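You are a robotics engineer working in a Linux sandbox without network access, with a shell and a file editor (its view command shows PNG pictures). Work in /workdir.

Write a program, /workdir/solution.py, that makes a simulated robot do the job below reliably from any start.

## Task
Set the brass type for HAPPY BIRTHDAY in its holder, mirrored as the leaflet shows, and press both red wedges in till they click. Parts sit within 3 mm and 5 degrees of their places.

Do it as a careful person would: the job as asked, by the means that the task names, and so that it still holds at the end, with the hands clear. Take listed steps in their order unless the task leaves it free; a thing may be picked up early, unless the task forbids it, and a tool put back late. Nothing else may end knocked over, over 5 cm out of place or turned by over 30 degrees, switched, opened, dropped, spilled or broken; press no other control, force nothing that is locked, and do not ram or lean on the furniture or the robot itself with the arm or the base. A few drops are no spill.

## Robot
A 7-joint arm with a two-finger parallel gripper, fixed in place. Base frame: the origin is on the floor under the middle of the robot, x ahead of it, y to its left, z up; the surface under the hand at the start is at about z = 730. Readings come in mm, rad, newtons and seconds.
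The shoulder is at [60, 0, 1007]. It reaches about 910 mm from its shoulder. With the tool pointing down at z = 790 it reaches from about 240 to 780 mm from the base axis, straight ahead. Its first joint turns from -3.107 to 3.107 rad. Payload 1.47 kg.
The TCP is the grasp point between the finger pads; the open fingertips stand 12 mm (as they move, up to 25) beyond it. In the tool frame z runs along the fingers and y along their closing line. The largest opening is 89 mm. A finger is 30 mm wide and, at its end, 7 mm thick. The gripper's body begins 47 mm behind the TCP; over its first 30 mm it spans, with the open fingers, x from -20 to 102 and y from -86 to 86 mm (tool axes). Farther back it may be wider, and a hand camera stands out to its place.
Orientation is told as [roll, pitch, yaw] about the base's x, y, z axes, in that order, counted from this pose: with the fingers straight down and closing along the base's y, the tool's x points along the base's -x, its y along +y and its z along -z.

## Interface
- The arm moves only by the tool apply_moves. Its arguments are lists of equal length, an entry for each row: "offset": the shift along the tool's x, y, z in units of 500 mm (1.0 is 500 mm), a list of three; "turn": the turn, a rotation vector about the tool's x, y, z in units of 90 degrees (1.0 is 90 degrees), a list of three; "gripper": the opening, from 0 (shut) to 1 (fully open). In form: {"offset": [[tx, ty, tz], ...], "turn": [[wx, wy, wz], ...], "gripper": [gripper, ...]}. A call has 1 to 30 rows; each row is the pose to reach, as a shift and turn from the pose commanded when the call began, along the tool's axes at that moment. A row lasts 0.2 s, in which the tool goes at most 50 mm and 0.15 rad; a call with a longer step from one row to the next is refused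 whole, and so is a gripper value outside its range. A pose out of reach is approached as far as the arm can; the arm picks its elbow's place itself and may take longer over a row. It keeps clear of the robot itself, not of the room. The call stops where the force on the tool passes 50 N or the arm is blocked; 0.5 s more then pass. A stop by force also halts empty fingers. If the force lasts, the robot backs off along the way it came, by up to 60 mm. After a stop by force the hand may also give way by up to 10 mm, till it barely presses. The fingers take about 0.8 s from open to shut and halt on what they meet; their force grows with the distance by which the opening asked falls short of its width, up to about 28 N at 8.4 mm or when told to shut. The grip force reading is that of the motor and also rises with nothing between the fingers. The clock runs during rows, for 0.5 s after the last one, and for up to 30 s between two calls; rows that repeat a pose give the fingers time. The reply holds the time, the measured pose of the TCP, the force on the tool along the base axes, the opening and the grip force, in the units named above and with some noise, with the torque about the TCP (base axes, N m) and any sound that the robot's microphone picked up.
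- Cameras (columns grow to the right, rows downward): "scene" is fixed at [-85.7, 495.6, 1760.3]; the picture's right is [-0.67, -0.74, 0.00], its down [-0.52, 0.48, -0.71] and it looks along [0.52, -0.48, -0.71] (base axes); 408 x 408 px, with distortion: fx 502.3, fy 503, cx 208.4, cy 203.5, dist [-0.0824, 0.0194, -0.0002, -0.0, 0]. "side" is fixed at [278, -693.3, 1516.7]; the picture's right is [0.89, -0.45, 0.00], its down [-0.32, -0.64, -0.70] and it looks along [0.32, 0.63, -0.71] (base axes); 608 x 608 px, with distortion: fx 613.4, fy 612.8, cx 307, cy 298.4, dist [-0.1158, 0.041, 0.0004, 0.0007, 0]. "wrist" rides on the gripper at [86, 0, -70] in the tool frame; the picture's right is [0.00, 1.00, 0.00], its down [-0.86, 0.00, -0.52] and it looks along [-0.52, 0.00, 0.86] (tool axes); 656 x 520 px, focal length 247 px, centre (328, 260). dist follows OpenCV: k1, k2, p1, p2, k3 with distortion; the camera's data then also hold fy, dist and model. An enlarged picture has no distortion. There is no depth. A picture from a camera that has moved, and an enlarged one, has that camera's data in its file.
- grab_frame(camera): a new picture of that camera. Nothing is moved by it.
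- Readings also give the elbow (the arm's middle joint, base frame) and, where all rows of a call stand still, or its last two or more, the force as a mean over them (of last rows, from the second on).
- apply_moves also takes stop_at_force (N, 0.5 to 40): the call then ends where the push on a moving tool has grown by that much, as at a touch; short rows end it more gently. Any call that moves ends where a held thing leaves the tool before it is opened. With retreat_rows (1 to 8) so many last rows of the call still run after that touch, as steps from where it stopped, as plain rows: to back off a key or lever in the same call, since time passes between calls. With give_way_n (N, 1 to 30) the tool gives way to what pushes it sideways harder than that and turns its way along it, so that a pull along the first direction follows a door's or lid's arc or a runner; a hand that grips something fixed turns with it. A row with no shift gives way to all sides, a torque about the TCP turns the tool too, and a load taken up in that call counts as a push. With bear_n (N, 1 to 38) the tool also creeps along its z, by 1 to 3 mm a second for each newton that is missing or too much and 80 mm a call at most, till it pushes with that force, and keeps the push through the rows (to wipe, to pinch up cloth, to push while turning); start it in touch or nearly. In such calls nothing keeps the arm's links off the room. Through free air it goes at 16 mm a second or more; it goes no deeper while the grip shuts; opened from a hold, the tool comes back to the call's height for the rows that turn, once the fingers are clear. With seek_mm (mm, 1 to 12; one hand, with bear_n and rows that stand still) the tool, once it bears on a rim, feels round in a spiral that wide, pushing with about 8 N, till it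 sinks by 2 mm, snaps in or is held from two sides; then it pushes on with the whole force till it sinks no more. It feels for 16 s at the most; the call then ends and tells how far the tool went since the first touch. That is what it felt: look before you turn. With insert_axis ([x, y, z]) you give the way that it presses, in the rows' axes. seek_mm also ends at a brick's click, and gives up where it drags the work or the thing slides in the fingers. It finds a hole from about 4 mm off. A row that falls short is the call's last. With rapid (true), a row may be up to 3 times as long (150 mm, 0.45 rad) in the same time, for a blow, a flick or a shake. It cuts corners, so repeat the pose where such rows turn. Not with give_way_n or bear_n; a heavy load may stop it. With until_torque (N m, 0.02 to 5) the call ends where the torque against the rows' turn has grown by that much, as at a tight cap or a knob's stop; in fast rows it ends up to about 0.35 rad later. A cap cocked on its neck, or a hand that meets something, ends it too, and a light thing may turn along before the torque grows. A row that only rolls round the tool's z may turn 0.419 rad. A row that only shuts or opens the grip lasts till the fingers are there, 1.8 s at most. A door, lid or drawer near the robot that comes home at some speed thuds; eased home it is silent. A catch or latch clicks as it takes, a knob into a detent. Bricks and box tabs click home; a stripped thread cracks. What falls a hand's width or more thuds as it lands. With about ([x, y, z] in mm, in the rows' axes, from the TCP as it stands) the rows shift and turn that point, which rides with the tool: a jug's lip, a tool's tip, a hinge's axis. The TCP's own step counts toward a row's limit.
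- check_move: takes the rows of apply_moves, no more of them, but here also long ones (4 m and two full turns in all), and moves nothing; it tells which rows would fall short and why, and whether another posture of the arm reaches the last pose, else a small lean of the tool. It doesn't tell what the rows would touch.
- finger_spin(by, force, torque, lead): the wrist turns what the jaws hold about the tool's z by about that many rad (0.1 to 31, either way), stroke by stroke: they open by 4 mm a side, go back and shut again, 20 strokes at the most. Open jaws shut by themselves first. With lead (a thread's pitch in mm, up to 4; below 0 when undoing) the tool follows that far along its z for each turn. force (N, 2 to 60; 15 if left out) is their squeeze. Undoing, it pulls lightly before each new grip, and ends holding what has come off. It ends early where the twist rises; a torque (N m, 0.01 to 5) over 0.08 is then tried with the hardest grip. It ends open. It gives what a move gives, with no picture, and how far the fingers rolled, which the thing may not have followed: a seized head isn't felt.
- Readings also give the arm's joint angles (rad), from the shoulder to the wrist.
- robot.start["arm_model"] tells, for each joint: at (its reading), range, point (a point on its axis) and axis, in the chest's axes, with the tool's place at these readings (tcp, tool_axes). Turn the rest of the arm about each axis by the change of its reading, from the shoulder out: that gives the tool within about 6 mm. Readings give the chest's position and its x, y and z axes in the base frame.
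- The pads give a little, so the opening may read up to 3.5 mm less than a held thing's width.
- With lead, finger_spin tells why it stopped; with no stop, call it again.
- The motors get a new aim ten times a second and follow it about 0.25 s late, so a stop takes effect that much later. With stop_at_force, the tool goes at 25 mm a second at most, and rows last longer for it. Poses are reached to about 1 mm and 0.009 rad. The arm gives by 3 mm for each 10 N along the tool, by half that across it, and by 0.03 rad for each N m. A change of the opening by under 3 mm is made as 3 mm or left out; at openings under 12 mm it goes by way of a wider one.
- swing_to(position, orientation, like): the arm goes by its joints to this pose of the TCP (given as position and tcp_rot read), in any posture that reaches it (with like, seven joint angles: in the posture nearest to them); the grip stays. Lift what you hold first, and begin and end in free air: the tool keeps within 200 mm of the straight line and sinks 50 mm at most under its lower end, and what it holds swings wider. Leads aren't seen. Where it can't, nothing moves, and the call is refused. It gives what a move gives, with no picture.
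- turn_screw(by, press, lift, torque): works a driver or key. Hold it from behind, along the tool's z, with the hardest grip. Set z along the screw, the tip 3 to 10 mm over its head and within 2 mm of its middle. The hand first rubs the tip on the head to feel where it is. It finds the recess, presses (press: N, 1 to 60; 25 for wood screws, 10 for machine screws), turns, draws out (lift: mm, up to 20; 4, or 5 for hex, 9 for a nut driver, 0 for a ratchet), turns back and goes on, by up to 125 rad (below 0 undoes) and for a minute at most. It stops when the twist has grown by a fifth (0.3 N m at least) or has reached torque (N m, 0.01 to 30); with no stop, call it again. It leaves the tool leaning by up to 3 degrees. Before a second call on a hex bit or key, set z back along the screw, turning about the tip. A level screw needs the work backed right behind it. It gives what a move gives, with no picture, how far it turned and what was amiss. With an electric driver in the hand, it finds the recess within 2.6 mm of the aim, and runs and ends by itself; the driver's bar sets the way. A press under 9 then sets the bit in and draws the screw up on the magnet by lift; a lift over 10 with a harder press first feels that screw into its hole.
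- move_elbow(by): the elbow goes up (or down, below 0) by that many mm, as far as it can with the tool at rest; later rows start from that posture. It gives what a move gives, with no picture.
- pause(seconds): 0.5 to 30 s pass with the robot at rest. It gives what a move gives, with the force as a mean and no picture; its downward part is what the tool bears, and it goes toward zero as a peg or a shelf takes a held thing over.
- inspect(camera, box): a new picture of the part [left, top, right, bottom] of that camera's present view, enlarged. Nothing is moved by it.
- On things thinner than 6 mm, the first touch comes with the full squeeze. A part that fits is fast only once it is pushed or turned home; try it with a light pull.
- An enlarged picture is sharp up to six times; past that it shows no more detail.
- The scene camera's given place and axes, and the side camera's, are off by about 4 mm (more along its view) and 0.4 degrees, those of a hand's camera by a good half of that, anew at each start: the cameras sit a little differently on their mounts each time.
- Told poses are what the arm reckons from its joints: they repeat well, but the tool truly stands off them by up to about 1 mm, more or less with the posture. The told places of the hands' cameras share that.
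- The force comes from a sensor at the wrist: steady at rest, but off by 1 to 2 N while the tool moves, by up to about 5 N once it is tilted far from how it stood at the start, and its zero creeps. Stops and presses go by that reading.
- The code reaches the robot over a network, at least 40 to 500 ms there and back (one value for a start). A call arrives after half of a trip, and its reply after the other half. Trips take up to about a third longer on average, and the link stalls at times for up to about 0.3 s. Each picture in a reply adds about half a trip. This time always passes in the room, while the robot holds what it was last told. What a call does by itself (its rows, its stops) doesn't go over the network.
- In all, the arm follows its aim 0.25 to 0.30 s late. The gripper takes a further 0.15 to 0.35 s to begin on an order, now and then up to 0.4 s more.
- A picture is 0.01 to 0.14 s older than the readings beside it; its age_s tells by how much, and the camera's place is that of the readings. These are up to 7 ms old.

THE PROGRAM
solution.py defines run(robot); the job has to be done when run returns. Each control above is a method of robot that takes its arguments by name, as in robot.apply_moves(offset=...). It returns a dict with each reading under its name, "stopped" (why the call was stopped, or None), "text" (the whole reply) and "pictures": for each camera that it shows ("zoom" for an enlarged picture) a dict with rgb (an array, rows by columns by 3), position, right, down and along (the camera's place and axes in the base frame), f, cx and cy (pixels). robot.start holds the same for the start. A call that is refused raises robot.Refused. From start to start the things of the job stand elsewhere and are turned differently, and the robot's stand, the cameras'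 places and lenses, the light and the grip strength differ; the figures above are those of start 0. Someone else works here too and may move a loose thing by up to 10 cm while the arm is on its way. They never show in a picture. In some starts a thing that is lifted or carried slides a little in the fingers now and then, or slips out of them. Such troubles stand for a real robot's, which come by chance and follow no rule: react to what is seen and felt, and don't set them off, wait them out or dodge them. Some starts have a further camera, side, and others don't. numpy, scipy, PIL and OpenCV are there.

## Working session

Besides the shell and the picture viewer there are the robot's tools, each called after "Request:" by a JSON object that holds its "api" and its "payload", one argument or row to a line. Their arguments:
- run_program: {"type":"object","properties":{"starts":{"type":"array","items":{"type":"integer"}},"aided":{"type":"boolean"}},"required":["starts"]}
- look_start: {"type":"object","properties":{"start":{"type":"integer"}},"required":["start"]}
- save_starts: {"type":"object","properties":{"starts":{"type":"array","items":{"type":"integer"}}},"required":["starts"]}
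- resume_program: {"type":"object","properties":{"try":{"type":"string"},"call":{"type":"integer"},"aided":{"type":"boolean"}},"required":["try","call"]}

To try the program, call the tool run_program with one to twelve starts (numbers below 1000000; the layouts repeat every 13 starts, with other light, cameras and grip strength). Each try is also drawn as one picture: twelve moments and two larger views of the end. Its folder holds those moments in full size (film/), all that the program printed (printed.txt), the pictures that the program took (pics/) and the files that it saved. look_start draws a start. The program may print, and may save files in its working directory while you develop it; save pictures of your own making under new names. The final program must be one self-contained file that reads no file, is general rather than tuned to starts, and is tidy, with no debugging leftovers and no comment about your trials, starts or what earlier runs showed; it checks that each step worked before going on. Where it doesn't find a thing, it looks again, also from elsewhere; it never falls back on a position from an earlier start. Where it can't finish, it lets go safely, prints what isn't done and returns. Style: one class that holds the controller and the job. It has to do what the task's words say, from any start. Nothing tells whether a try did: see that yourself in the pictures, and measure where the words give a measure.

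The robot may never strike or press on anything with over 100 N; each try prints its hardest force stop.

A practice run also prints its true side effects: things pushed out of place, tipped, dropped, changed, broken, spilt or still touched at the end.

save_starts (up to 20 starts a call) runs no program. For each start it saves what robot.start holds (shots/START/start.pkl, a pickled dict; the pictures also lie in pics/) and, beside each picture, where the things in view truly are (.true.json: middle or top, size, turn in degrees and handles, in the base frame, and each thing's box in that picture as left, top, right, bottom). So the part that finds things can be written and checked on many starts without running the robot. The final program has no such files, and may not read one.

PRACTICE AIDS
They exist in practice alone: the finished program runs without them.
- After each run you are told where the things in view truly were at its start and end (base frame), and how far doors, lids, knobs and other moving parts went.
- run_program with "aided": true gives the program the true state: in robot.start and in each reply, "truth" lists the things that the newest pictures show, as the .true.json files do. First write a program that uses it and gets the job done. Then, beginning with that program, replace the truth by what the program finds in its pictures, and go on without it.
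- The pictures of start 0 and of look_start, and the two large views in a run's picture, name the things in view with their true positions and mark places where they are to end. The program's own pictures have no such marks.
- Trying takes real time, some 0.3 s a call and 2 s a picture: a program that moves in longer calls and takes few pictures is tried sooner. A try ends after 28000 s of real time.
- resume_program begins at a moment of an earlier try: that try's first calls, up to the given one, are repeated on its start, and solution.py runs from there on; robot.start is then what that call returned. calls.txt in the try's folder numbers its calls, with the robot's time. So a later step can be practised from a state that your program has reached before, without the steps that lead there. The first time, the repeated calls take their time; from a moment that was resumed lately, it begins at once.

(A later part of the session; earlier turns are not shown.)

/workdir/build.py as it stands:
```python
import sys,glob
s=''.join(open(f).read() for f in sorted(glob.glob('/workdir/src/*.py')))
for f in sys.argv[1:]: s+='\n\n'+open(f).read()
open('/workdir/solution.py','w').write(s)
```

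```bash
cd /workdir && cat src/e_scene.py
```

```text
    # ---------------------------------------------------------------- the scene

    @staticmethod
    def from_above(view, image, height):
        return sample(image * view.clear, project(view, BENCH_GRID + UP * height))

    @staticmethod
    def patches(mask):
        """The outlines, in base x and y, of a map's patches, without specks and holes."""
        mask = cv2.morphologyEx(mask.astype(np.uint8), cv2.MORPH_OPEN, np.ones((5, 5)))
        mask = cv2.morphologyEx(mask, cv2.MORPH_CLOSE, np.ones((9, 9)))
        contours = cv2.findContours(mask, cv2.RETR_EXTERNAL, cv2.CHAIN_APPROX_SIMPLE)[0]
        return [BENCH_GRID[contour[:, 0, 1], contour[:, 0, 0], :2].astype(np.float32) for contour in contours]

    def rectangle(self, mask, half, height):
        """The pose of a map's patch of a given size, with its y away from the robot, or None."""
        for outline in self.patches(mask):
            corners = cv2.boxPoints(cv2.minAreaRect(outline))
            short, long = sorted(np.diff(corners[:3], axis=0), key=np.linalg.norm)
            if np.allclose(np.linalg.norm([long, short], axis=1) / 2, half[:2], rtol=0.1, atol=6):
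                y = unit(np.r_[short, 0.0]) * np.sign(short @ corners.mean(0))
                return pose(np.c_[np.cross(y, UP), y, UP], np.r_[corners.mean(0), height])
        return None

    def read_bench(self):
        """Finds the mat, the board, the holder and the leaflet in a picture from high above."""
        view = self.mask(self.picture())
        colours = chroma(view.rgb)
        green = (colours.max(2) < -0.07) & (view.clear > 0)
        if green.mean() < 0.05:
            return False
        self.wood = np.median(colours[green], 0) + WOOD_MINUS_MAT
        self.classify(view)
        table = TABLE_GUESS if self.board is None else self.board[2, 3] - BOARD_HALF[2]
        top, rim_height = table + 2 * BOARD_HALF[2], table + 2 * BOARD_HALF[2] + 2 * HOLDER_HALF[2]
        wooden = (np.abs(colours - self.wood).max(2) < 0.09).astype(np.float32)
        board = self.rectangle(self.from_above(view, wooden, top) > 0.5, BOARD_HALF, top - BOARD_HALF[2])
        if board is None:
            return False
        outside = (np.abs(moved(inv(board), BENCH_GRID)[..., :2]) - BOARD_HALF[:2]).max(2)
        holder = self.rectangle((self.from_above(view, view.grey, rim_height) > 0.6) & (outside < 0), HOLDER_HALF, rim_height)
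        if holder is None:
            return False
        sides = [holder, holder @ pose(spin(2, 180))]
        handle = np.linspace((0, 75, 0), (0, 130, 0), 20)
        self.board = board
        self.holder = max(sides, key=lambda T: sample(colours[..., 0].copy(), project(view, moved(T, handle))[None]).mean())
        white = (np.abs(colours - self.wood - (-0.11, 0.23)).max(2) < 0.08).astype(np.float32)
        self.leaflet = self.find_leaflet((self.from_above(view, white, table) > 0.5) & (outside > 0) & (outside < 150), table)
        self.fit_bench([view], (10, 6, 3, 2), 0)
        mat = self.from_above(view, 1 - view.warm, table) > 0.6
        self.bench = np.zeros(mat.shape, np.uint8)
        cv2.fillConvexPoly(self.bench, cv2.convexHull(cv2.findNonZero(
            cv2.morphologyEx(mat.astype(np.uint8), cv2.MORPH_OPEN, np.ones((9, 9))))), 1)
        hidden = self.from_above(view, view.clear, table) < 0.5
        self.bench = (cv2.erode(self.bench | hidden, np.ones((11, 11))) > 0) & (outside < 260)
        reach = np.linalg.norm((BENCH_GRID - self.shoulder)[..., :2], axis=2)
        free = self.bench & (outside > 70) & (reach > 430) & (reach < 560)
        self.spots = BENCH_GRID[::5, ::5][free[::5, ::5]]
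        return True

    def find_leaflet(self, white, table):
        """The leaflet's pose, with its origin in the middle of its foot and its y up the sheet."""
        for outline in self.patches(white):
            corners = cv2.approxPolyDP(cv2.convexHull(outline), 12, True)[:, 0].astype(float)
            a, b = min(zip(corners, np.roll(corners, 1, 0)), key=lambda side: np.linalg.norm(np.mean(side, 0) - self.board[:2, 3]))
            if abs(np.linalg.norm(b - a) / 2 - LEAFLET_HALF_WIDTH) < 40:
                middle, back = np.r_[(a + b) / 2, table], np.cross(UP, unit(np.r_[b - a, 0]))
                back *= np.sign(back @ (middle - self.board[:3, 3]))
                return pose(np.c_[np.cross(back, UP), back, UP] @ spin(0, 90 - LEAFLET_LEAN), middle)
        return None

    def fit_holder(self, views, reaches, freedom):
        outline = pieces(rim(*HOLDER_HALF[:2]), 10)
        return self.align(self.holder, views, lambda T, view: [(view.grey, outline, True)], reaches, freedom,
                          drift=0.4 if len(views) > 1 else 0.01)

    def fit_bench(self, views, reaches, rise):
        """Fits the outlines of holder, board and leaflet; rise is the doubt about their height."""
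        fit = self.fit_holder(views, reaches, (8, 8, rise, 0, 0, 0.05))
        self.holder = fit.pose
        lift = UP * ((self.holder - self.board)[2, 3] - 2 * HOLDER_HALF[2] - BOARD_HALF[2])
        slab = solid([(z, *BOARD_HALF[:2]) for z in (-BOARD_HALF[2], BOARD_HALF[2])])

        def board_marks(T, view):
            return [(view.warm, pieces(silhouette(slab, moved(inv(T), view.pose[:3, 3]))[0], 20), True)]

        self.board = self.align(shifted(self.board, lift), views, board_marks, reaches, (8, 8, 0, 0, 0, 0.05)).pose
        if self.leaflet is not None:
            corners = np.array([(-1, 150, 0), (-1, 0, 0), (1, 0, 0), (1, 150, 0)]) * (LEAFLET_HALF_WIDTH, 1, 1)
            outline = pieces(zip(corners, corners[1:]), 20)
            axes = np.c_[self.leaflet[:3, 0], np.cross(UP, self.leaflet[:3, 0]), UP]
            self.leaflet = self.align(shifted(self.leaflet, lift), views, lambda T, view: [(view.warm, outline, True)],
                                      reaches, (8, 8, 0, 0.05 * (len(views) == 1), 0, 0.05), axes).pose
        return fit.match

    def find_bench(self):
        """Looks round for the board, calibrates the camera and looks at the board again."""
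        for bearing, reach in ((0, 480), (30, 480), (-30, 480), (0, 560), (60, 480), (-60, 480)):
            self.swing(pose(attitude(180 + bearing, 25), spin(2, bearing) @ (reach, 0, TABLE_GUESS + 370)))
            self.set_opening(FULL_OPENING)
            if self.read_bench():
                self.calibrate()
                self.travel(pose(self.board[:3, :3] @ attitude(270, 25), moved(self.board, (0, -130, 365))))
                if self.read_bench():
                    return
        raise RuntimeError("the board with the holder is not to be seen")

    def fixtures(self):
        """The handle and the leaflet, whose colours must not be taken for parts."""
        found = [self.holder @ box((-5, HOLDER_HALF[1], -14), (5, 60, -4)), self.holder @ box((-11, 60, -18), (11, 148, 4))]
        if self.leaflet is not None:
            found.append(self.leaflet @ box((-LEAFLET_HALF_WIDTH, -2, -10), (LEAFLET_HALF_WIDTH, LEAFLET_HEIGHT, 0)))
        return found

    def table(self):
        return np.array([box((-2000, -2000, 0), (2000, 2000, self.board[2, 3] - BOARD_HALF[2]))])

    def hulls(self, but=None):
        """The boxes of all parts, loose and set."""
        return ([part.pose @ part.hull for part in self.parts if part is not but]
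                + [self.holder @ slot.place @ slot.part.hull for slot in self.slots if slot.filled])

    def obstacles(self, but=None):
        (x, y, z), (length, width) = HOLDER_HALF, CHANNEL_HALF
        walls = [box((-x, ROW_OFFSET + width, -2 * z), (x, y, 0)), box((length, -y, -2 * z), (x, y, 0)),
                 box((-x, 0, -2 * z), (x, ROW_OFFSET - width, 0)), box((-x, 0, -2 * z), (x, y, -CHANNEL_DEPTH))]
        walls = [self.holder @ pose(spin(2, turn)) @ wall for wall in walls for turn in (0, 180)]
        return np.r_[self.table(), [self.board @ box(-BOARD_HALF, BOARD_HALF)], walls + self.fixtures() + self.hulls(but)]

    def on_bench(self, view):
        """The pixels of a picture in which a loose part might show."""
        rows, columns = np.mgrid[:view.rgb.shape[0]:4, :view.rgb.shape[1]:4]
        rays = np.dstack([(np.dstack([columns, rows]) - view.centre) / view.f, np.ones(rows.shape)]) @ view.pose[:3, :3].T
        points = view.pose[:3, 3] + rays * ((self.board[2, 3] - view.pose[2, 3]) / np.minimum(rays[..., 2:], -0.05))
        inside = sample(self.bench.astype(np.float32), (points - BENCH_GRID[0, 0])[..., 1::-1] / 4)
        return blank(cv2.resize(inside, view.rgb.shape[1::-1]) * view.clear, view, self.fixtures(), 1)

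    def weigh(self, views, paint, but=None):
        """Gives each picture its evidence for unknown parts: 1 on paint, -1 off it, 0 on what is known.

        The dark faces of the set type count as background, so that a part on top of them shows.
        """
        faces = [self.holder @ slot.place @ box((*-slot.part.half[:2], slot.part.half[2]), slot.part.half + UP)
                 for slot in self.slots if slot.filled and slot.part.paint == "brass"]
        for view in views:
            plain = (2 * getattr(view, paint) - 1) * self.on_bench(view)
            view.unknown = blank(plain.copy(), view, self.hulls(but))
            view.evidence = np.where(blank(np.ones_like(plain), view, faces, 0), view.unknown, plain)

    def try_place(self, place, views, paint, least):
        """Adds the part at a place, if the pictures show one that is not known yet."""
        if any(self.sees(view, place) for view in views):
            part = self.recognise(place, views, paint)
            if part.score > least and self.has_room(part):
                self.parts.append(part)
                for view in views:
                    blank(view.unknown, view, [part.pose @ part.hull])
                    blank(view.evidence, view, [part.pose @ part.hull])

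    def has_room(self, part, but=None):
        return gaps(np.array([part.pose @ part.hull]), np.array([*self.table(), *self.hulls(but)]))[0] > -7

    def detect(self, views, suspects=()):
        """Adds the parts at suspected places, then those that account for the pictures' paint, the plainest first."""
        places = BENCH_GRID + UP * (self.level(BENCH_GRID)[..., None] + 11)
        pixels = [project(view, places) for view in views]
        seen = [sample(self.on_bench(view), spots) for view, spots in zip(views, pixels)]
        for paint in ("red", "brass"):
            self.weigh(views, paint)
            for place in suspects:
                self.try_place(place, views, paint, 0.45)
            untried = self.bench.copy()
            for _ in range(30):
                votes = sum(cv2.GaussianBlur(np.maximum(sample(view.unknown, spots), 0), (0, 0), 2) * weight
                            for view, spots, weight in zip(views, pixels, seen)) / np.maximum(sum(seen), 1) * untried
                place = places[np.unravel_index(votes.argmax(), votes.shape)]
                if votes.max() < 0.1:
                    break
                untried &= np.linalg.norm(places - place, axis=2) > 8
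                self.try_place(place, views, paint, 0.25)

    def survey(self):
        """Takes stock of everything from six places above the board."""
        views = []
        for x, y, tilt in ((240, -170, 30), (0, -170, 30), (-240, -170, 30), (-220, 40, 14), (0, 40, 14), (220, 40, 14)):
            eye = moved(self.board, np.r_[(x, y) + self.rng.uniform(-15, 15, 2), 320])
            for change in (0, -10, 10, -20):
                stand = self.eye_at(eye, self.board[:3, :3] @ attitude(270, tilt + change))
                if self.reaches(stand):
                    self.travel(stand, FULL_OPENING)
                    views.append(self.mosaic())
                    break
        if self.fit_bench(views, (6, 3, 1.5, 1), 5) < 0.4:
            self.spots = None
            raise RuntimeError("the holder is not where it was")
        self.take_stock(views)

    def take_stock(self, views):
        """Finds the loose parts. A row counts as set up to its first gap, and where a loose part hides it."""
        slots = [slot for row in self.rows if not row[-1].locked for slot in row if slot.tried]
        shown = [self.seated(slot, views) for slot in slots]
        for slot, seated in zip(slots, shown):
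            slot.filled |= seated
        self.parts = []
        hidden = [slot for slot, seated in zip(slots, shown) if slot.filled and not seated]
        self.detect(views, [moved(self.holder @ slot.place, (x, 0, 23)) for slot in hidden for x in (0, -10, 10)])
        lost = [slot for slot in hidden if not self.is_covered(slot)]
        for slot in lost:
            slot.filled = False
        for row in self.rows:
            for before, slot in zip(row, row[1:]):
                if slot.filled and not before.filled:
                    slot.filled = False
                    lost.append(slot)
        if lost:
            self.detect(views)

    def is_covered(self, slot):
        above = self.holder @ slot.place @ box((-20, -20, 20), (20, 20, 60))
        return any(gaps(np.array([part.pose @ part.hull]), above[None])[0] < 0 for part in self.parts)

    def is_stray(self, part):
        """Whether a loose part lies on or in the holder, or on another part."""
        above = self.holder @ box(-HOLDER_HALF * (1, 1, 0), (*HOLDER_HALF[:2], 80))
        return gaps(np.array([part.pose @ part.hull]), above[None])[0] < -1.5 \
            or part.pose[2, 3] > self.level(part.pose[:3, 3], -10) + 22

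    def look_round(self, part):
        """Looks closely at a part from its sides, and replaces it by what that shows."""
        self.intent, place, views = part.pose, part.pose[:3, 3], []
        movers, obstacles = hand(FULL_OPENING, FULL_OPENING), self.obstacles()
        side = part.pose[:3, np.abs(part.pose[2, :3]).argmin()]
        stands = []
        for yaw in 180 + np.degrees(np.arctan2(side[1], side[0])) + np.arange(4) * 90:
            for tilt, aside, distance in itertools.product((-15, -5, 5, 20, 35), (0, 20, -20), (180, 240)):
                R = attitude(yaw + aside, tilt)
                stand = self.eye_at(place - distance * R @ self.mount[:3, :3] @ unit(np.array([0, -0.1, 1])), R)
                if gaps(stand @ movers, obstacles)[0] > 15 and self.reaches(stand):
                    stands.append(stand)
                    break
        for stand in sorted(stands, key=self.twist, reverse=bool(self.twist(self.aim) > 0)):
            self.travel(stand, FULL_OPENING)
            views.append(self.classify(self.close_up(place + CORNERS * 28)))
        found = self.study(part, views)
        if found.score < 0.42:
            raise RuntimeError("a part is not where it was")
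        found.staged, found.studied = part.staged, True
        self.parts = [found if other is part else other for other in self.parts]
        self.detect(views)

    def study(self, part, views):
        """The best account of what the pictures show at the place of a part."""
        self.weigh(views, part.paint, part)
        found = [self.settle(self.refine(part, views, (3, 2, 1.2, 0.8), FREE))]
        for spread, storey in itertools.product((0, 6, 10, 14), (0, 22)):
            found.append(self.recognise(part.pose[:3, 3] + spread * self.rng.normal(size=3), views, part.paint, storey))
            best = max(found, key=lambda other: other.score + 0.15 * (other.label is not None) + self.has_room(other, part))
            if best.score > (0.5 if best.label == WEDGE else 0.65):
                break
        return best

    def setbacks(self, place):
        """How often a step near a place has failed."""
        return sum(np.linalg.norm(T[:3, 3] - place) < 50 for T in self.shunned)

    def expect_nothing_new(self, view, place):
        """Makes sure that a picture shows no unknown part near a place."""
        grid = place + np.stack(np.meshgrid(np.arange(-45, 46.0), np.arange(-45, 46.0), 0.0), -1)[:, :, 0]
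        unknown = blank(np.maximum(view.brass, view.red) * self.on_bench(view), view, self.hulls(), 5)
        if (sample(unknown, project(view, grid)) > 0.8).sum() > 100 * 2 ** self.setbacks(place):
            raise RuntimeError("something lies where nothing was")

    def seated(self, slot, views):
        """Whether the pictures show the right part standing in a slot."""
        goal = self.holder @ slot.place
        views = [view for view in views if self.sees(view, moved(goal, UP * 12))]
        if not views:
            return False
        views = sorted(views, key=lambda view: -self.facing(view, goal))[:3]
        if slot.part.label == WEDGE:
            return np.mean([self.face_picture(view, goal, slot.part.half[2] + 1, 3, view.red) for view in views]) > 0.6
        part = self.refine(new_part(slot.part.label, goal), views, (2.5, 1.5, 1, 0.7), (2, 2, 1, 0.03, 0.03, 0.03), body=False)
        distance, angle = difference(goal, part.pose)
        return part.score > 0.3 and (part.likeness or 0) > 0.75 and distance < 3 and angle < 5
```

```bash
cd /workdir && cat src/f_plan.py
```

```text
    # ---------------------------------------------------------------- planning a move

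    @staticmethod
    def lay_out(text, y):
        """The slots of a row in reading order, with that of its wedge at the end."""
        row, edge = [], CHANNEL_HALF[0]
        for label in list(text) + [WEDGE]:
            part = new_part(label, pose())
            x = (edge - CHANNEL_HALF[0]) / 2 if label == WEDGE else edge - 0.1 - part.half[0]
            edge = x - part.half[0]
            row.append(Record(part=part, place=pose(p=(x, y, part.half[2] - CHANNEL_DEPTH)),
                              tried=False, filled=False, locked=False, failures=0))
        return row

    @staticmethod
    def grips(part):
        """Ways to hold a part, in its own frame: the tool's axes with many places for the TCP."""
        depth, offset = (grid.ravel() for grid in np.meshgrid((4, 5, 6, 7, 8, 9, 10, 12, 14, 16, 19), np.arange(-14.0, 15)))
        for axis, sign, angle in itertools.product(range(3), (1, -1), range(0, 360, 5)):
            y, z = np.eye(3)[axis] * sign, spin(axis, angle)[:, (axis + 1) % 3]
            if abs(part.pose[2, axis]) > 0.65 or part.pose[2, :3] @ z > -0.45:
                continue
            R, low, high = np.c_[np.cross(y, z), y, z], -part.half, part.half.copy()
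            if part.label == WEDGE and axis != 2:
                low[2] = WEDGE_LEVELS[1][0]
            ranges = [[part.hull[k, 3]] if k == axis else np.arange(low[k] + 0.5, high[k]) for k in range(3)]
            section = np.array(list(itertools.product(*ranges))) @ R
            middle, width, tip = section.mean(0), 2 * part.hull[axis, axis], section[:, 2].min() - 0.5 + depth
            covered = (np.abs(section[:, 0] - (middle[0] + offset)[:, None]) < 14.5) & (section[:, 2] < tip[:, None] - 0.25)
            area, enough = covered.sum(1), 500 if axis == 2 and part.label is not None else 160
            places = np.c_[middle[0] + offset, np.full(len(tip), middle[1]), tip - fingertip(width)] @ R.T
            quality = 18 * np.minimum(area / enough, 1) - 0.2 * np.abs(offset) - 0.05 * depth
            firm = area > enough / 8 + 20
            yield Record(R=R, width=width, places=places[firm], quality=quality[firm])

    def rests(self, part, slot, anyhow=False):
        """The poses that would bring a part nearer to its slot, each with its worth.

        Those on the mat are given at the base's origin.
        """
        found = [Record(pose=self.holder @ slot.place, slot=slot, worth=80)] if slot and part.label == slot.part.label else []
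        for up in (UP, *np.eye(3)[:2], *-np.eye(3)):
            gain = up[2] - part.pose[2, 2]
            if gain > -0.5 or anyhow:
                R = spin(0, 180) if up[2] < 0 else turn_between(up, UP)
                height = self.board[2, 3] - BOARD_HALF[2] - moved(pose(R) @ part.hull, CORNERS)[:, 2].min()
                worth = 24 + 38 * up[2] - 40 * (part.staged and gain < 0.5)
                found.append(Record(pose=pose(R, UP * height), slot=None, worth=worth))
        return found

    @staticmethod
    def room(T, grips, spread, obstacles):
        """The hand's clearance for each place of a family of grips on a part at T."""
        middle = grips.places.mean(0)
        return gaps(T @ pose(grips.R, middle) @ hand(grips.width, grips.width + 2 * spread), obstacles,
                    (grips.places - middle) @ T[:3, :3].T)

    def options(self, part, slot, families, spread):
        """Pairs of a grip and a rest with room at both ends, best first; no spread means it is held already."""
        obstacles, options = self.obstacles(part), []
        rests = self.rests(part, slot, not spread)
        for grips in families:
            merit, tool = grips.quality, part.pose @ pose(grips.R)
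            if spread:
                room = self.room(part.pose, grips, spread, obstacles)
                merit = np.where(room > 0.8, merit + 4 * np.minimum(room, 3.5) + 2 * spread, -np.inf)
                merit += 20 * -tool[2, 2] - abs(self.twist(tool)) ** 2 / 2
            for rest in rests if np.isfinite(merit).any() else ():
                _, askew, upright = -(rest.pose[:3, :3] @ grips.R)[2]
                if upright < 0.45 or abs(askew) > 0.1 or rest.slot and (upright < 0.85 or abs(grips.R[1, 1]) < 0.9):
                    continue
                room = self.room(rest.pose, grips, 3, obstacles if rest.slot else self.table())
                total = np.where(room > (1.2 if spread else 0.1), merit + 3 * np.minimum(room, 2), -np.inf)
                if np.isfinite(total.max()):
                    options.append(Record(grip=pose(grips.R, grips.places[total.argmax()]), width=grips.width, rest=rest,
                                          opening=grips.width + 2 * spread,
                                          merit=total.max() + rest.worth + (60 if rest.slot else 20) * (upright - 1)))
        return options

    def destination(self, part, option):
        """Where an option puts the part: in its slot, or on a free spot of the mat; None if it cannot."""
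        if option.rest.slot:
            goals = [option.rest.pose]
        else:
            others = np.array([other.pose[:3, 3] for other in self.parts if other is not part] + [self.holder[:3, 3]])
            nearest = np.linalg.norm((self.spots[:, None] - others)[..., :2], axis=2).min(1)
            cost = np.linalg.norm(self.spots - self.holder[:3, 3] * (1, 1, 0), axis=1) - 5 * np.minimum(nearest, 100)
            goals = [pose(spin(2, yaw), spot) @ option.rest.pose
                     for spot in self.spots[np.argsort(cost)[:12:4]] for yaw in range(0, 360, 20)]

            def strain(goal):
                tool = goal @ option.grip
                outward = unit(goal[:3, 3] * (1, 1, 0))
                winding = abs(self.twist(tool) - self.twist(part.pose @ option.grip) / 2)
                return winding + 3 * abs(tool[:3, 2] @ outward + 0.1) + 6 * abs(goal[:3, 2] @ outward)
            goals.sort(key=strain)
        movers, obstacles = hand(option.width, option.width + 6), self.obstacles(part)
        for goal in goals[:24]:
            tool = goal @ option.grip
            if (option.rest.slot or gaps(tool @ movers, obstacles[1:])[0] > 12) \
                    and self.reaches(tool, shifted(tool, UP * 35), tool @ pose(p=-UP * HOVER)):
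                return goal
        return None

    def plan(self, part, slot):
        """The best way to take a part and put it in its slot, or at least nearer to that."""
        families = [grips for grips in self.grips(part) if len(grips.places)]
        spreads = (5.5, 3.5) if part.label is None else (4, 2)
        options = [option for spread in spreads for option in self.options(part, slot, families, spread)]
        obstacles = self.obstacles(part)
        for option, failed in itertools.product(options, self.shunned):
            if np.linalg.norm((part.pose @ option.grip - failed)[:3] * (4, 4, 4, 0.05)) < 2:
                option.merit -= 12
        for option in sorted(options, key=lambda option: -option.merit):
            tool = part.pose @ option.grip
            hover = tool @ pose(p=-UP * HOVER)
            if gaps(hover @ hand(option.width, option.opening), obstacles)[0] > 5 \
                    and self.reaches(tool, hover, shifted(tool, UP * 45)):
                option.goal = self.destination(part, option)
                if option.goal is not None:
                    return option
        return None

    def replan(self, slot):
        """The best place for the part in the hand, as it is held now."""
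        width = 2 * np.abs(self.grip[:3, 1]) @ np.diag(self.held.hull)[:3]
        family = Record(R=self.grip[:3, :3], width=width, places=self.grip[None, :3, 3], quality=np.zeros(1))
        for option in sorted(self.options(self.held, slot, [family], 0), key=lambda option: -option.merit):
            option.goal = self.destination(self.held, option)
            if option.goal is not None:
                return option
        raise RuntimeError("the part cannot be put down as it is held")
```

```bash
cd /workdir && cat src/g_job.py; cat dev/log.py
```

```text
    # ---------------------------------------------------------------- handling one part

    def relocate(self, part):
        """Corrects a part's pose by a close look; tells whether it lay about as expected."""
        view = self.classify(self.close_up(part.pose[:3, 3] + CORNERS * (38, 38, 12)))
        freedom = (2.5, 2.5, 0.5, 0.005, 0.005, 0.08) if part.flat else (2, 2, 1, 0.05, 0.05, 0.08)
        found = self.refine(part, [view], (4, 2.5, 1.5, 1, 0.7), freedom)
        found = self.best_twin(found, [view], freedom, 0.01 if part.label == "H" and found.likeness else 0.15)
        if found.score < 0.3 or (found.likeness or 1) < 0.9 * self.facing(view, found.pose) - 0.2:
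            raise RuntimeError("a part is not where it was")
        distance, angle = difference(part.pose, found.pose)
        part.pose = found.pose
        self.expect_nothing_new(view, part.pose[:3, 3])
        return distance < 4 and angle < 6

    def pick(self, part, slot):
        """Takes a part and lifts it; gives the plan for it, or None if there is none."""
        for _ in range(3):
            plan = self.plan(part, slot)
            if plan is None:
                return None
            self.intent = part.pose @ plan.grip
            self.travel(self.intent @ pose(p=-UP * HOVER), plan.opening)
            if self.relocate(part):
                break
        else:
            raise RuntimeError("a part does not show clearly")
        tool = part.pose @ plan.grip
        self.move(self.line(self.aim, tool @ pose(p=-UP * (HOVER - 15))))
        arrived = self.feel(tool) < 3
        if arrived:
            self.set_opening(0)
        if not (arrived and -5 < self.reading["width"] - plan.width < (1.5 if part.label else 3)):
            self.let_go(plan.opening)
            raise RuntimeError("the fingers did not get hold of a part as planned")
        error = (inv(self.measured()) @ part.pose - inv(plan.grip))[:3, 3]
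        self.held, self.grip = part, inv(shifted(inv(plan.grip), error * (1, 0, 1)))
        self.move(self.line(self.aim, shifted(self.aim, UP * 45), 15))
        return plan

    def has_slid(self):
        """Tells by sight whether the part has moved in the fingers, and if so finds how it sits now."""
        part, tool = self.held, self.measured()
        if self.reading["width"] < 3:
            raise RuntimeError("the part slipped out of the fingers")
        part.pose = tool @ inv(self.grip)
        view = self.classify(self.close_up(part.pose[:3, 3] + CORNERS * 22))
        ray = unit(part.pose[:3, 3] - view.pose[:3, 3])
        axes = np.c_[np.cross(tool[:3, 1], ray), tool[:3, 1], ray]

        def fit(doubt, drop=0, pitch=0):
            start = pose(rot(axes[:, 1] * pitch) @ part.pose[:3, :3], part.pose[:3, 3] - UP * drop)
            return self.refine(new_part(part.label, start, part.half), [view], (3, 2, 1.2, 0.7, 0.7),
                               (2, 0.3, doubt, 0, 0.06, 0), axes)

        def slide(fitted):
            return np.divide(difference(fitted.pose, part.pose), (1.2, 3)).max()

        found = fit(0)
        if found.score < 0.6 or slide(found) > 1:
            others = [fit(1, *guess) for guess in itertools.product((1, 4, 7, 10), (-0.5, -0.25, 0, 0.25, 0.5))]
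            found = max([found] + others, key=lambda fitted: fitted.score - 0.025 * slide(fitted))
        if found.score < 0.45 or slide(found) < 1:
            return False
        part.pose, self.grip = found.pose, inv(found.pose) @ tool
        return True

    def check_place(self, plan):
        """Makes sure that the place below is free, and finds the holder anew if that is the place."""
        self.intent, self.held.pose = plan.goal, self.measured() @ inv(self.grip)
        if not plan.rest.slot:
            place = plan.goal[:3, 3]
            return self.expect_nothing_new(self.classify(self.close_up(place + CORNERS * (45, 45, 12))), place)
        view = self.classify(self.close_up(moved(self.holder, CORNERS * (HOLDER_HALF + 6))))
        self.expect_nothing_new(view, plan.goal[:3, 3])
        blank(view.clear, view, self.hulls())
        fit = self.fit_holder([view], (4, 2, 1, 0.7), (2, 2, 1, 0.003, 0.003, 0.01))
        if fit.match < 0.5:
            raise RuntimeError("the holder is not where it was")
        found = pose(turn_between(fit.pose[:3, 2], UP) @ fit.pose[:3, :3], fit.pose[:3, 3])
        plan.goal, self.holder = found @ plan.rest.slot.place, shifted(found, UP * (self.holder - found)[2, 3])

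    def lead(self, plan):
        """The way from where a type is let down to its place against its neighbour."""
        slot = plan.rest.slot
        return 5 * self.holder[:3, 0] * (slot is not None and slot.part.label != WEDGE)

    def lower(self, plan, aside):
        """Lowers the held part until it stands, and pushes type up to its neighbour; tells whether it got down."""
        tool, lead = shifted(plan.goal @ self.grip, aside * self.holder[:3, 1]), self.lead(plan)
        self.move(self.line(self.aim, shifted(tool, UP * 27 - lead)))
        self.feel(shifted(tool, -UP * 3 - lead), 6 if plan.rest.slot else 4)
        height = (self.measured() - tool)[2, 3]
        if height > (6 if lead.any() else 9):
            self.follow(self.line(self.aim, shifted(self.aim, UP * (32 - height)), 15))
            return False
        if lead.any():
            self.feel(shifted(tool, UP * (height + 0.3) + 0.3 * lead), 5)
        return True

    def put(self, plan, slot):
        """Carries the held part to its place and sets it down."""
        part = self.held
        for aside in (0, 0, 0.7, -0.7, 1.3, -1.3):
            self.travel(shifted(plan.goal @ self.grip, UP * 32 - self.lead(plan)))
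            if self.has_slid() and plan.rest.slot:
                plan = self.replan(slot)
                if not plan.rest.slot:
                    continue
            self.check_place(plan)
            if self.lower(plan, aside):
                break
        else:
            raise RuntimeError("the part met something on its way down")
        self.let_go(plan.width + 6)
        self.settle(part)
        part.staged, part.studied = not plan.rest.slot, False
        if plan.rest.slot:
            self.parts = [other for other in self.parts if other is not part]
            slot.tried = True
            slot.filled = self.seated(slot, [self.classify(self.close_up(plan.goal[:3, 3] + CORNERS * 25))])
            if not slot.filled:
                raise RuntimeError("the part does not stand in its slot")

    def let_go(self, opening):
        """Opens the fingers and draws them back."""
        if self.held is not None:
            self.held.pose = self.measured() @ inv(self.grip)
        self.set_opening(opening)
        self.held = None
        self.move(self.line(self.aim, self.aim @ pose(p=-UP * HOVER), 20))

    def empty_hand(self):
        """Sets down whatever the fingers still hold, on the mat if there is a way there."""
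        if self.held is None or self.reading["width"] < 3:
            self.held = None
            return
        try:
            plan = self.replan(None)
            self.travel(shifted(plan.goal @ self.grip, UP * 32))
        except (RuntimeError, self.robot.Refused) as trouble:
            print(f"The part is set down where it is: {trouble}.")
        self.feel(shifted(self.aim, UP * (TABLE_GUESS - self.aim[2, 3])), 4)
        self.let_go(self.reading["width"] + 6)

    # ---------------------------------------------------------------- the job

    def advance(self, slot):
        """Does the next thing that brings the right part nearer to a slot, after clearing the holder."""
        label, wanted = slot.part.label, {other.part.label for other in self.slots if not other.filled} | {None}
        parts = [part for part in self.parts if part.label in wanted]
        strays = sorted(filter(self.is_stray, parts), key=lambda part: -part.pose[2, 3])
        known = sorted((part for part in parts if part.label == label), key=lambda part: (not part.staged, -part.pose[2, 2]))
        unread = sorted((part for part in parts if part.label is None and label != WEDGE),
                        key=lambda part: (part.studied, not part.staged, np.abs(np.sort(part.half) - np.sort(slot.part.half)).sum()))
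        likely = sorted(known + unread, key=lambda part: self.setbacks(part.pose[:3, 3]) // 3)
        blocking = [part for part in parts if not part.staged
                    and any(0 < difference(part.pose, other.pose)[0] < 60 for other in strays + likely)]
        for part in strays + likely + blocking:
            if not (part.studied or part.flat and part.score > {None: 1, WEDGE: 0.5}.get(part.label, 0.75)):
                return self.look_round(part)
            plan = self.pick(part, slot)
            if plan is not None:
                return self.put(plan, slot)
        doubtful = [part for part in self.parts if part.paint == slot.part.paint and not part.studied and part.score < 0.85]
        if not doubtful:
            raise RuntimeError(f"no {label} is to be had")
        return self.look_round(min(doubtful, key=lambda part: part.score))

    def press(self, slot):
        """Presses a wedge with the shut fingers, clear of the type, ever harder until it clicks."""
        tools = [self.holder @ slot.place @ pose(attitude(yaw), (-2.5, 0, slot.part.half[2] + fingertip(0))) for yaw in (90, 270)]
        tool = min(tools, key=lambda T: abs(self.twist(T)))
        self.travel(shifted(tool, UP * 25), 0)
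        self.feel(shifted(tool, -UP * 2), 3)
        for force in (12, 18, 24, 30, 37):
            if not self.clicked():
                self.follow([self.aim] * 7, bear_n=force)
        slot.locked = self.clicked() and (self.measured() - tool)[2, 3] < 2.5
        self.follow(self.line(self.aim, shifted(self.aim, UP * 50), 15))
        self.aim = self.measured()
        if not slot.locked:
            slot.tried = slot.filled = False
            raise RuntimeError("a wedge does not click")

    def clicked(self):
        return any(sound in str(self.reading.get("heard")) for sound in ("snap", "click"))

    def check_rows(self):
        """Looks from two sides at all that has been set."""
        views = []
        for aside in (50, -50):
            self.travel(self.eye_at(moved(self.holder, (aside, 20, 230)), self.holder[:3, :3] @ attitude(270, 20)), FULL_OPENING)
            views.append(self.classify(self.close_up(moved(self.holder, CORNERS * (HOLDER_HALF + 12)))))
        self.holder = self.fit_holder(views, (4, 2, 1, 0.7), (2, 2, 1, 0, 0, 0.02)).pose
        if not all(self.seated(slot, views) for slot in self.slots if slot.filled):
            raise RuntimeError("the rows do not look right")

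    def attempt(self):
        """Takes stock and does all that is left to do."""
        if self.spots is None:
            self.find_bench()
        else:
            self.unwind()
        self.survey()
        for slot in self.slots:
            self.current = slot
            if slot is self.rows[0][-1] and not slot.filled:
                self.check_rows()
            for _ in range(20):
                if not slot.filled:
                    self.advance(slot)
            if not slot.filled:
                raise RuntimeError(f"the {slot.part.label} does not get to its slot")
            if slot.part.label == WEDGE and not slot.locked:
                self.press(slot)
        self.check_rows()

    def work(self):
        while self.current.failures < 8:
            try:
                self.empty_hand()
                self.attempt()
                print("Both rows are set and locked.")
                return
            except Exception as trouble:
                print(f"Starting afresh: {trouble}.")
                self.current.failures += 1
                self.shunned.append(self.intent)
        self.give_up()

    def give_up(self):
        """Lets go, lifts the hand and tells what is left."""
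        try:
            self.empty_hand()
            self.follow(self.line(self.aim, shifted(self.aim, UP * 60)))
        except (RuntimeError, self.robot.Refused) as trouble:
            print(f"The hand could not be cleared: {trouble}.")
        left = [f"set the {slot.part.label}" for slot in self.slots if not slot.filled]
        left += ["press a wedge home" for slot in self.slots if slot.part.label == WEDGE and not slot.locked]
        print("Not done:", ", ".join(left) or "confirm by sight that the rows are right")


def run(robot):
    Typesetter(robot).work()
import zlib, pickle, time, traceback, os
np.set_printoptions(precision=2, suppress=True, linewidth=200)
OUT = open('out.txt', 'w')
def P(*a): print(*a, flush=True, file=OUT)
class Spy:
    def __init__(s, r): s.r = r; s.start = r.start; s.Refused = r.Refused; s.n = 0; s.t = 0; s.fmax = 0; s.truth = None
    def __getattr__(s, k):
        f = getattr(s.r, k)
        def g(**kw):
            o = f(**kw); s.n += 1; s.t = o.get('time', s.t) or s.t
            if o.get('truth'): s.truth = o['truth']
            if 'wrist_force' in o:
                snd = {a: b for a, b in o.items() if a == 'heard' and b}
                LOG.write(f"{s.n} {s.t:.1f} {k} rows={len(kw.get('offset', []))} { {a: b for a, b in kw.items() if a not in ('offset', 'turn', 'gripper', 'like')} } p={np.array(o['position'])} F={np.array(o['wrist_force'])} w={o['width']} q={np.array(o['joint angles'])} {(o['stopped'] or '')[:90]} {snd or ''}\n"); LOG.flush()
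                if o['stopped'] and 'as was asked' not in o['stopped'] or snd: P('   !', s.n, str(o['stopped'])[:60], snd, np.array(o['wrist_force']))
            return o
        return g
def overlay(job, view, part, size=200, mm=60):
    c = part.pose[:3, 3]; z = size / mm * np.linalg.norm(c - view.pose[:3, 3]) / view.f
    M = np.c_[np.eye(2) * z, size / 2 - z * project(view, c)]; im = cv2.warpAffine(view.rgb, M, (size, size)); raw = im.copy()
    for (_, seg, _), col in zip(job.part_marks(part)(part.pose, view)[::-1], ((0, 255, 255), (255, 0, 255), (0, 0, 255))):
        for a, b in (project(view, moved(part.pose, seg)) * z + M[:, 2]) if len(seg) else []:
            cv2.line(im, tuple((a * 16).astype(int)), tuple((b * 16).astype(int)), col, 1, cv2.LINE_AA, 4)
    return im
def nm(p): return f"{p.label} {p.pose[:3, 3].round(1)} up{p.pose[2, :3].round(2)} q{p.score:.2f} L{p.likeness or 0:.2f}"
class Dev(Typesetter):
    def __init__(s, r):
        global LOG
        LOG = open('moves.txt', 'w'); s.fits = []; s.sheet = []; s.k = 0; s.seen = []
        super().__init__(Spy(r))
    def say(s, *a): P(f'[{s.robot.n} {s.robot.t:.0f}s]', *a); LOG.write('# ' + ' '.join(map(str, a)) + '\n')
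    def state(s):
        d = {k: v for k, v in s.__dict__.items() if k not in ('robot', 'fits', 'sheet', 'reading', 'stencils', 'seen', 'bench', 'spots')}
        pickle.dump({k: v for k, v in s.__dict__.items() if k in ('bench', 'spots')}, open('bench.pkl', 'wb'))
        with open('states.pkl', 'ab') as f: pickle.dump((s.robot.n, d), f)
    def keep(s, v):
        s.seen.append(dict(jpg=cv2.imencode('.jpg', v.rgb, [1, 97, cv2.IMWRITE_JPEG_SAMPLING_FACTOR, cv2.IMWRITE_JPEG_SAMPLING_FACTOR_444])[1], clear=cv2.imencode('.png', (v.clear * 255).astype(np.uint8))[1], pose=v.pose, f=v.f, centre=v.centre)); return v
    def close_up(s, p): return s.keep(super().close_up(p))
    def mosaic(s): return s.keep(super().mosaic())
    def record(s, kind, fn, *args):
        d = {k: v for k, v in s.__dict__.items() if k not in ('robot', 'fits', 'sheet', 'reading', 'stencils', 'seen')}
        d['reading'] = {k: v for k, v in s.reading.items() if k != 'pictures'}
        n, blob, s.seen = s.robot.n, zlib.compress(pickle.dumps((d, args)), 1), []
        try: return fn(*args)
        finally:
            with open('rec.pkl', 'ab') as f: pickle.dump((n, kind, blob, s.seen), f)
    def refine(s, part, views, *a, **k):
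        r = super().refine(part, views, *a, **k); s.fits = s.fits[-30:] + [(r, views)]; return r
    def snap(s, tag, best=None):
        if not s.fits: return
        r, views = max(s.fits, key=lambda f: f[0].score + (f[0].likeness or 0)) if best is None else (best, s.fits[-1][1])
        for v in views[:4]:
            im = overlay(s, v, r); cv2.putText(im, f'{s.robot.n} {tag} {r.label} {r.score:.2f} {r.likeness or 0:.2f}', (2, 12), 0, .4, (255, 255, 255)); s.sheet.append(im)
        s.fits = []
        return r
    def flush(s):
        for k in range(0, len(s.sheet), 35):
            ims = s.sheet[k:k + 35]; ims = ims + [np.zeros_like(ims[0])] * (-len(ims) % 7)
            cv2.imwrite(f'sheet{k // 35}.jpg', np.vstack([np.hstack(ims[i:i + 7]) for i in range(0, len(ims), 7)])[..., ::-1])
    def unwind(s): s.say('  unwind', np.array(s.reading['joint angles'])); super().unwind()
    def check_place(s, plan): return s.record('check_place', super().check_place, plan)
    def check_rows(s): s.record('check_rows', super().check_rows); s.say('rows ok')
    def calibrate(s):
        super().calibrate(); s.say('cal', s.mount[:3, 3], rotvec(s.mount[:3, :3] @ spin(2, -90) @ spin(1, 31.1)) * 100)
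    def survey(s):
        t = time.time(); s.record('survey', super().survey); s.fits = []
        s.say('survey', len(s.parts), 'holder', s.holder[:3, 3], rotvec(s.holder[:3, :3])[2].round(4), 'board', s.board[:3, 3], 'leaf', None if s.leaflet is None else (s.leaflet[:3, 3], s.leaflet[:3, 1]), f'{time.time() - t:.0f}s', ''.join('#' if x.filled else '.' for x in s.slots))
        P('    ' + ' '.join(f'{str(p.label)[0]}{p.score:.2f}' for p in s.parts))
        for p in s.parts:
            if s.is_stray(p): P('    stray', nm(p), p.half.round(1))
        for p in s.parts: LOG.write('#   ' + nm(p) + '\n')
    def look_round(s, part):
        s.fits = []
        try: s.record('look_round', super().look_round, part)
        finally:
            r = s.snap('round'); s.say('round', nm(part), '->', r and nm(r))
    def plan(s, part, slot):
        t = time.time(); o = super().plan(part, slot)
        if o is None: s.say('NO PLAN', nm(part)); return o
        T = part.pose @ o.grip; U = o.goal @ o.grip
        s.say('plan', nm(part), '->', 'SLOT' if o.rest.slot else f'mat{o.goal[:3, 3].round()} up{o.goal[2, :3].round()}', f'merit {o.merit:.0f} w{o.width:.0f}/{o.opening:.0f} tilt {np.degrees(np.arccos(min(1, -T[2, 2]))):.0f}/{np.degrees(np.arccos(min(1, -U[2, 2]))):.0f} tw {s.twist(T):.1f}/{s.twist(U):.1f} g{o.grip[:3, 3].round(1)} {time.time() - t:.1f}s')
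        return o
    def relocate(s, part):
        s.fits = []; a = part.pose
        try: return s.record('relocate', super().relocate, part)
        finally:
            r = s.snap('hover'); s.say('  hover d', (r.pose - a)[:3, 3], f'{difference(a, r.pose)[1]:.1f}deg q{r.score:.2f} L{r.likeness or 0:.2f}')
    def has_slid(s):
        s.fits = []; g = s.grip; tool = s.measured(); res = None
        try: res = s.record('has_slid', super().has_slid); return res
        finally:
            f0 = s.fits and s.fits[0][0]; r = s.snap('hold', next((f[0] for f in s.fits if f[0].pose is s.held.pose), f0) if f0 else None)
            for r in ([f0, r] if res else [f0]) if r else []:
                G = inv(tool) @ r.pose; s.say('  hold', 'SLID' if res else '', G[:3, 3] - inv(g)[:3, 3], np.degrees(rotvec(G[:3, :3] @ g[:3, :3]))[1].round(1), f'q{r.score:.2f} L{r.likeness or 0:.2f} w{s.reading["width"]}')
    def follow(s, *a, **k):
        ok = super().follow(*a, **k); LOG.write(f'      err {(s.measured() - s.aim)[:3, 3]} {rotvec(s.measured()[:3, :3] @ s.aim[:3, :3].T) * 100}\n'); return ok
    def fit_holder(s, views, *a):
        f = super().fit_holder(views, *a)
        if len(views) == 1: s.say('  holder', f.pose[:3, 3], (rotvec(f.pose[:3, :3] @ spin(2, 90)) * 100), f'm{f.match:.2f}')
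        return f
    def feel(s, goal, *a):
        r = super().feel(goal, *a); s.say('  feel', (s.measured() - goal)[:3, 3], 'F', np.array(s.reading['wrist_force'])); return r
    def seated(s, slot, views):
        s.fits = []; ok = super().seated(slot, views); r = s.snap('set') if len(views) == 1 or not ok else None
        if r: D = inv(s.holder @ slot.place) @ r.pose; s.say('  seated', slot.part.label, ok, D[:3, 3], np.degrees(rotvec(D[:3, :3])), f'q{r.score:.2f} L{r.likeness or 0:.2f}')
        return ok
    def press(s, slot):
        s.state()
        try: super().press(slot)
        finally: s.say('press', slot.locked)
    def attempt(s):
        try: return super().attempt()
        except Exception as e: s.say('TROUBLE', repr(e)[:120], [x.name for x in traceback.extract_tb(e.__traceback__) if x.name not in ('attempt', 'record', 'advance')][-4:]); raise
    def advance(s, slot):
        s.state()
        return super().advance(slot)
def run(robot):
    job = Dev(robot)
    try: job.work()
    except Exception: traceback.print_exc(file=OUT); print(traceback.format_exc()[-300:])
    finally: job.flush(); job.say('end'); print(''.join('#' if x.filled else '.' for x in job.slots))
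```

```bash
cd /workdir && cp -r src /tmp/src_v30 && python build.py dev/log.py dev/drop.py && python -c "import ast;ast.parse(open('solution.py').read())" && cat o.sh && ls runs | tail -5
```

```text
#!/bin/bash
# usage: o.sh RUNPREFIX [all]   brief digest of a run
for d in $(ls -d /workdir/runs/${1}*); do echo "== $d"
if [ -n "$2" ]; then cut -c1-${W:-175} $d/out.txt; else
grep 'TROUBLE\|DROP\|stray\|SLID\|!\|NO PLAN\|press\|rows ok\|end$\|False\|Error\|unwind\|^    [A-Za-z*][0-9]' $d/out.txt | cut -c1-${W:-175}; fi; done
028_start1
028_start8
029_start1
029_start8
029_start9
```

Request:
{"api": "run_program", "payload": {
  "starts": [1,8,9],
  "aided": true
}}

```text
start 1: the program ran to its end; ended at 1423 s after 1013 calls; force stops 0; side effects: none; picture: runs/030_start1/film.png
truly, at the start (base frame, mm): star type middle [511.0, 50.0, 751.0], turned -55.0 degrees; letter h type middle [502.0, 471.0, 751.0], turned -78.0 degrees; letter a type middle [637.0, -204.0, 741.0], turned -125.0 degrees; letter p type middle [653.0, -33.0, 751.0], turned -137.0 degrees; letter p type middle [473.0, 378.0, 743.0], turned 86.0 degrees; letter y type middle [512.0, 335.0, 751.0], turned -9.0 degrees; star type middle [602.0, -160.0, 751.0], turned 27.0 degrees; letter b type middle [629.0, 315.0, 751.0], turned 43.0 degrees; letter i type middle [612.0, -8.0, 751.0], turned 158.0 degrees; letter r type middle [503.0, 198.0, 751.0], turned -45.0 degrees; letter t type middle [565.0, 341.0, 751.0], turned -3.0 degrees; letter h type middle [560.0, 406.0, 751.0], turned -115.0 degrees; letter d type middle [562.0, 450.0, 751.0], turned 94.0 degrees; letter a type middle [737.0, -4.0, 751.0], turned 42.0 degrees; letter y type middle [738.0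, -68.0, 751.0], turned -179.0 degrees; locking wedge middle [737.0, 292.0, 746.0], turned 4.0 degrees
truly, at the end (base frame, mm): star type middle [608.0, 201.0, 759.0], turned -90.0 degrees; letter h type middle [564.0, 141.0, 759.0], turned -90.0 degrees; letter a type middle [564.0, 183.0, 759.0], turned -90.0 degrees; letter p type middle [608.0, 139.0, 759.0], turned -90.0 degrees; letter p type middle [608.0, 157.0, 759.0], turned -90.0 degrees; letter y type middle [608.0, 177.0, 759.0], turned -90.0 degrees; star type middle [608.0, 74.0, 759.0], turned 90.0 degrees; letter b type middle [563.0, 70.0, 759.0], turned -90.0 degrees; letter i type middle [564.0, 86.0, 759.0], turned 90.0 degrees; letter r type middle [564.0, 102.0, 759.0], turned -90.0 degrees; letter t type middle [564.0, 121.0, 759.0], turned -90.0 degrees; letter h type middle [608.0, 98.0, 759.0], turned -90.0 degrees; letter d type middle [564.0, 162.0, 759.0], turned -90.0 degrees; letter a type middle [608.0, 119.0, 759.0], turned -90.0 degrees; letter y type middle [564.0, 204.0, 759.0], turned -90.0 degrees; locking wedge middle [564.0, 223.0, 757.0], turned -90.0 degrees
Starting afresh: test drop.
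Starting afresh: test drop.
Starting afresh: test drop.
Starting afresh: test drop.
Starting afresh: test drop.
Starting afresh: test drop.
Starting afresh: a part is not where it was.
Starting afresh: test drop.
Both rows are set and locked.
#################

start 8: the program ran to its end; ended at 1289 s after 937 calls; force stops 0; side effects: none; picture: runs/030_start8/film.png
truly, at the start (base frame, mm): star type middle [532.0, 148.0, 746.0], turned -86.0 degrees; letter h type middle [560.0, 285.0, 751.0], turned -20.0 degrees; letter a type middle [670.0, -166.0, 751.0], turned -67.0 degrees; letter p type middle [665.0, -36.0, 751.0], turned 79.0 degrees; letter p type middle [556.0, 194.0, 751.0], turned 144.0 degrees; letter y type middle [582.0, 392.0, 751.0], turned -19.0 degrees; star type middle [530.0, 85.0, 746.0], turned -59.0 degrees; letter b type middle [746.0, 326.0, 751.0], turned 3.0 degrees; letter i type middle [783.0, -60.0, 751.0], turned 119.0 degrees; letter r type middle [532.0, -144.0, 746.0], turned -135.0 degrees; letter t type middle [638.0, 306.0, 751.0], turned 13.0 degrees; letter h type middle [592.0, 474.0, 751.0], turned 35.0 degrees; letter d type middle [677.0, 482.0, 748.0], turned 147.0 degrees; letter a type middle [702.0, 22.0, 751.0], turned 9.0 degrees; letter y type middle [617.0, -23.0, 751.0], turned 178.0 degrees; locking wedge middle [652.0, 7.0, 746.0], turned 16.0 degrees
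truly, at the end (base frame, mm): star type middle [658.0, 73.0, 759.0], turned -90.0 degrees; letter h type middle [658.0, 97.0, 759.0], turned -90.0 degrees; letter a type middle [614.0, 183.0, 759.0], turned -90.0 degrees; letter p type middle [658.0, 139.0, 759.0], turned -90.0 degrees; letter p type middle [658.0, 157.0, 759.0], turned -90.0 degrees; letter y type middle [659.0, 177.0, 759.0], turned -90.0 degrees; star type middle [658.0, 200.0, 759.0], turned -90.0 degrees; letter b type middle [614.0, 70.0, 759.0], turned -90.0 degrees; letter i type middle [613.0, 85.0, 759.0], turned 90.0 degrees; letter r type middle [613.0, 101.0, 759.0], turned -90.0 degrees; letter t type middle [613.0, 121.0, 759.0], turned -90.0 degrees; letter h type middle [614.0, 141.0, 759.0], turned -90.0 degrees; letter d type middle [614.0, 162.0, 759.0], turned -90.0 degrees; letter a type middle [658.0, 119.0, 759.0], turned -90.0 degrees; letter y type middle [614.0, 204.0, 759.0], turned -90.0 degrees; locking wedge middle [614.0, 223.0, 757.0], turned 90.0 degrees
Starting afresh: test drop.
Starting afresh: the arm stopped on its way (stopped in row 4: the held thing left the tool; the commanded pose is now the measured one).
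Starting afresh: test drop.
Starting afresh: test drop.
Starting afresh: test drop.
Starting afresh: the arm stopped on its way (stopped in row 10: the held thing left the tool; the commanded pose is now the measured one).
Starting afresh: the arm stopped on its way (stopped in row 4: the held thing left the tool; the commanded pose is now the measured one).
Starting afresh: test drop.
Both rows are set and locked.
#################

start 9: the program ran to its end; ended at 1373 s after 910 calls; force stops 0; side effects: none; picture: runs/030_start9/film.png
truly, at the start (base frame, mm): star type middle [718.0, -208.0, 751.0], turned 46.0 degrees; letter h type middle [628.0, 327.0, 751.0], turned 171.0 degrees; letter a type middle [561.0, -268.0, 751.0], turned -41.0 degrees; letter p type middle [678.0, -90.0, 751.0], turned 25.0 degrees; letter p type middle [498.0, 124.0, 751.0], turned 48.0 degrees; letter y type middle [620.0, 371.0, 751.0], turned -1.0 degrees; star type middle [510.0, -201.0, 751.0], turned 50.0 degrees; letter b type middle [569.0, 206.0, 751.0], turned 178.0 degrees; letter i type middle [660.0, -166.0, 751.0], turned -25.0 degrees; letter r type middle [510.0, -98.0, 751.0], turned 11.0 degrees; letter t type middle [732.0, 213.0, 751.0], turned -26.0 degrees; letter h type middle [509.0, 58.0, 751.0], turned -57.0 degrees; letter d type middle [739.0, 271.0, 751.0], turned -173.0 degrees; letter a type middle [713.0, -136.0, 751.0], turned -146.0 degrees; letter y type middle [585.0, -142.0, 751.0], turned 0.0 degrees; locking wedge middle [657.0, 160.0, 746.0], turned -93.0 degrees
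truly, at the end (base frame, mm): star type middle [607.0, -27.0, 759.0], turned 90.0 degrees; letter h type middle [563.0, 41.0, 759.0], turned -90.0 degrees; letter a type middle [608.0, 19.0, 759.0], turned -90.0 degrees; letter p type middle [608.0, 57.0, 759.0], turned -90.0 degrees; letter p type middle [608.0, 39.0, 759.0], turned -90.0 degrees; letter y type middle [608.0, 77.0, 759.0], turned -90.0 degrees; star type middle [608.0, 101.0, 759.0], turned -90.0 degrees; letter b type middle [563.0, -30.0, 759.0], turned -90.0 degrees; letter i type middle [564.0, -15.0, 759.0], turned 90.0 degrees; letter r type middle [564.0, 1.0, 759.0], turned -90.0 degrees; letter t type middle [564.0, 21.0, 759.0], turned -90.0 degrees; letter h type middle [608.0, -3.0, 759.0], turned -90.0 degrees; letter d type middle [563.0, 62.0, 759.0], turned -90.0 degrees; letter a type middle [563.0, 83.0, 759.0], turned -90.0 degrees; letter y type middle [564.0, 104.0, 759.0], turned -90.0 degrees; locking wedge middle [564.0, 123.0, 757.0], turned 90.0 degrees
Starting afresh: test drop.
Starting afresh: test drop.
Starting afresh: test drop.
Starting afresh: test drop.
Starting afresh: test drop.
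Starting afresh: test drop.
Starting afresh: test drop.
Starting afresh: the arm stopped on its way (stopped in row 8: the held thing left the tool; the commanded pose is now the measured one).
Both rows are set and locked.
#################
```

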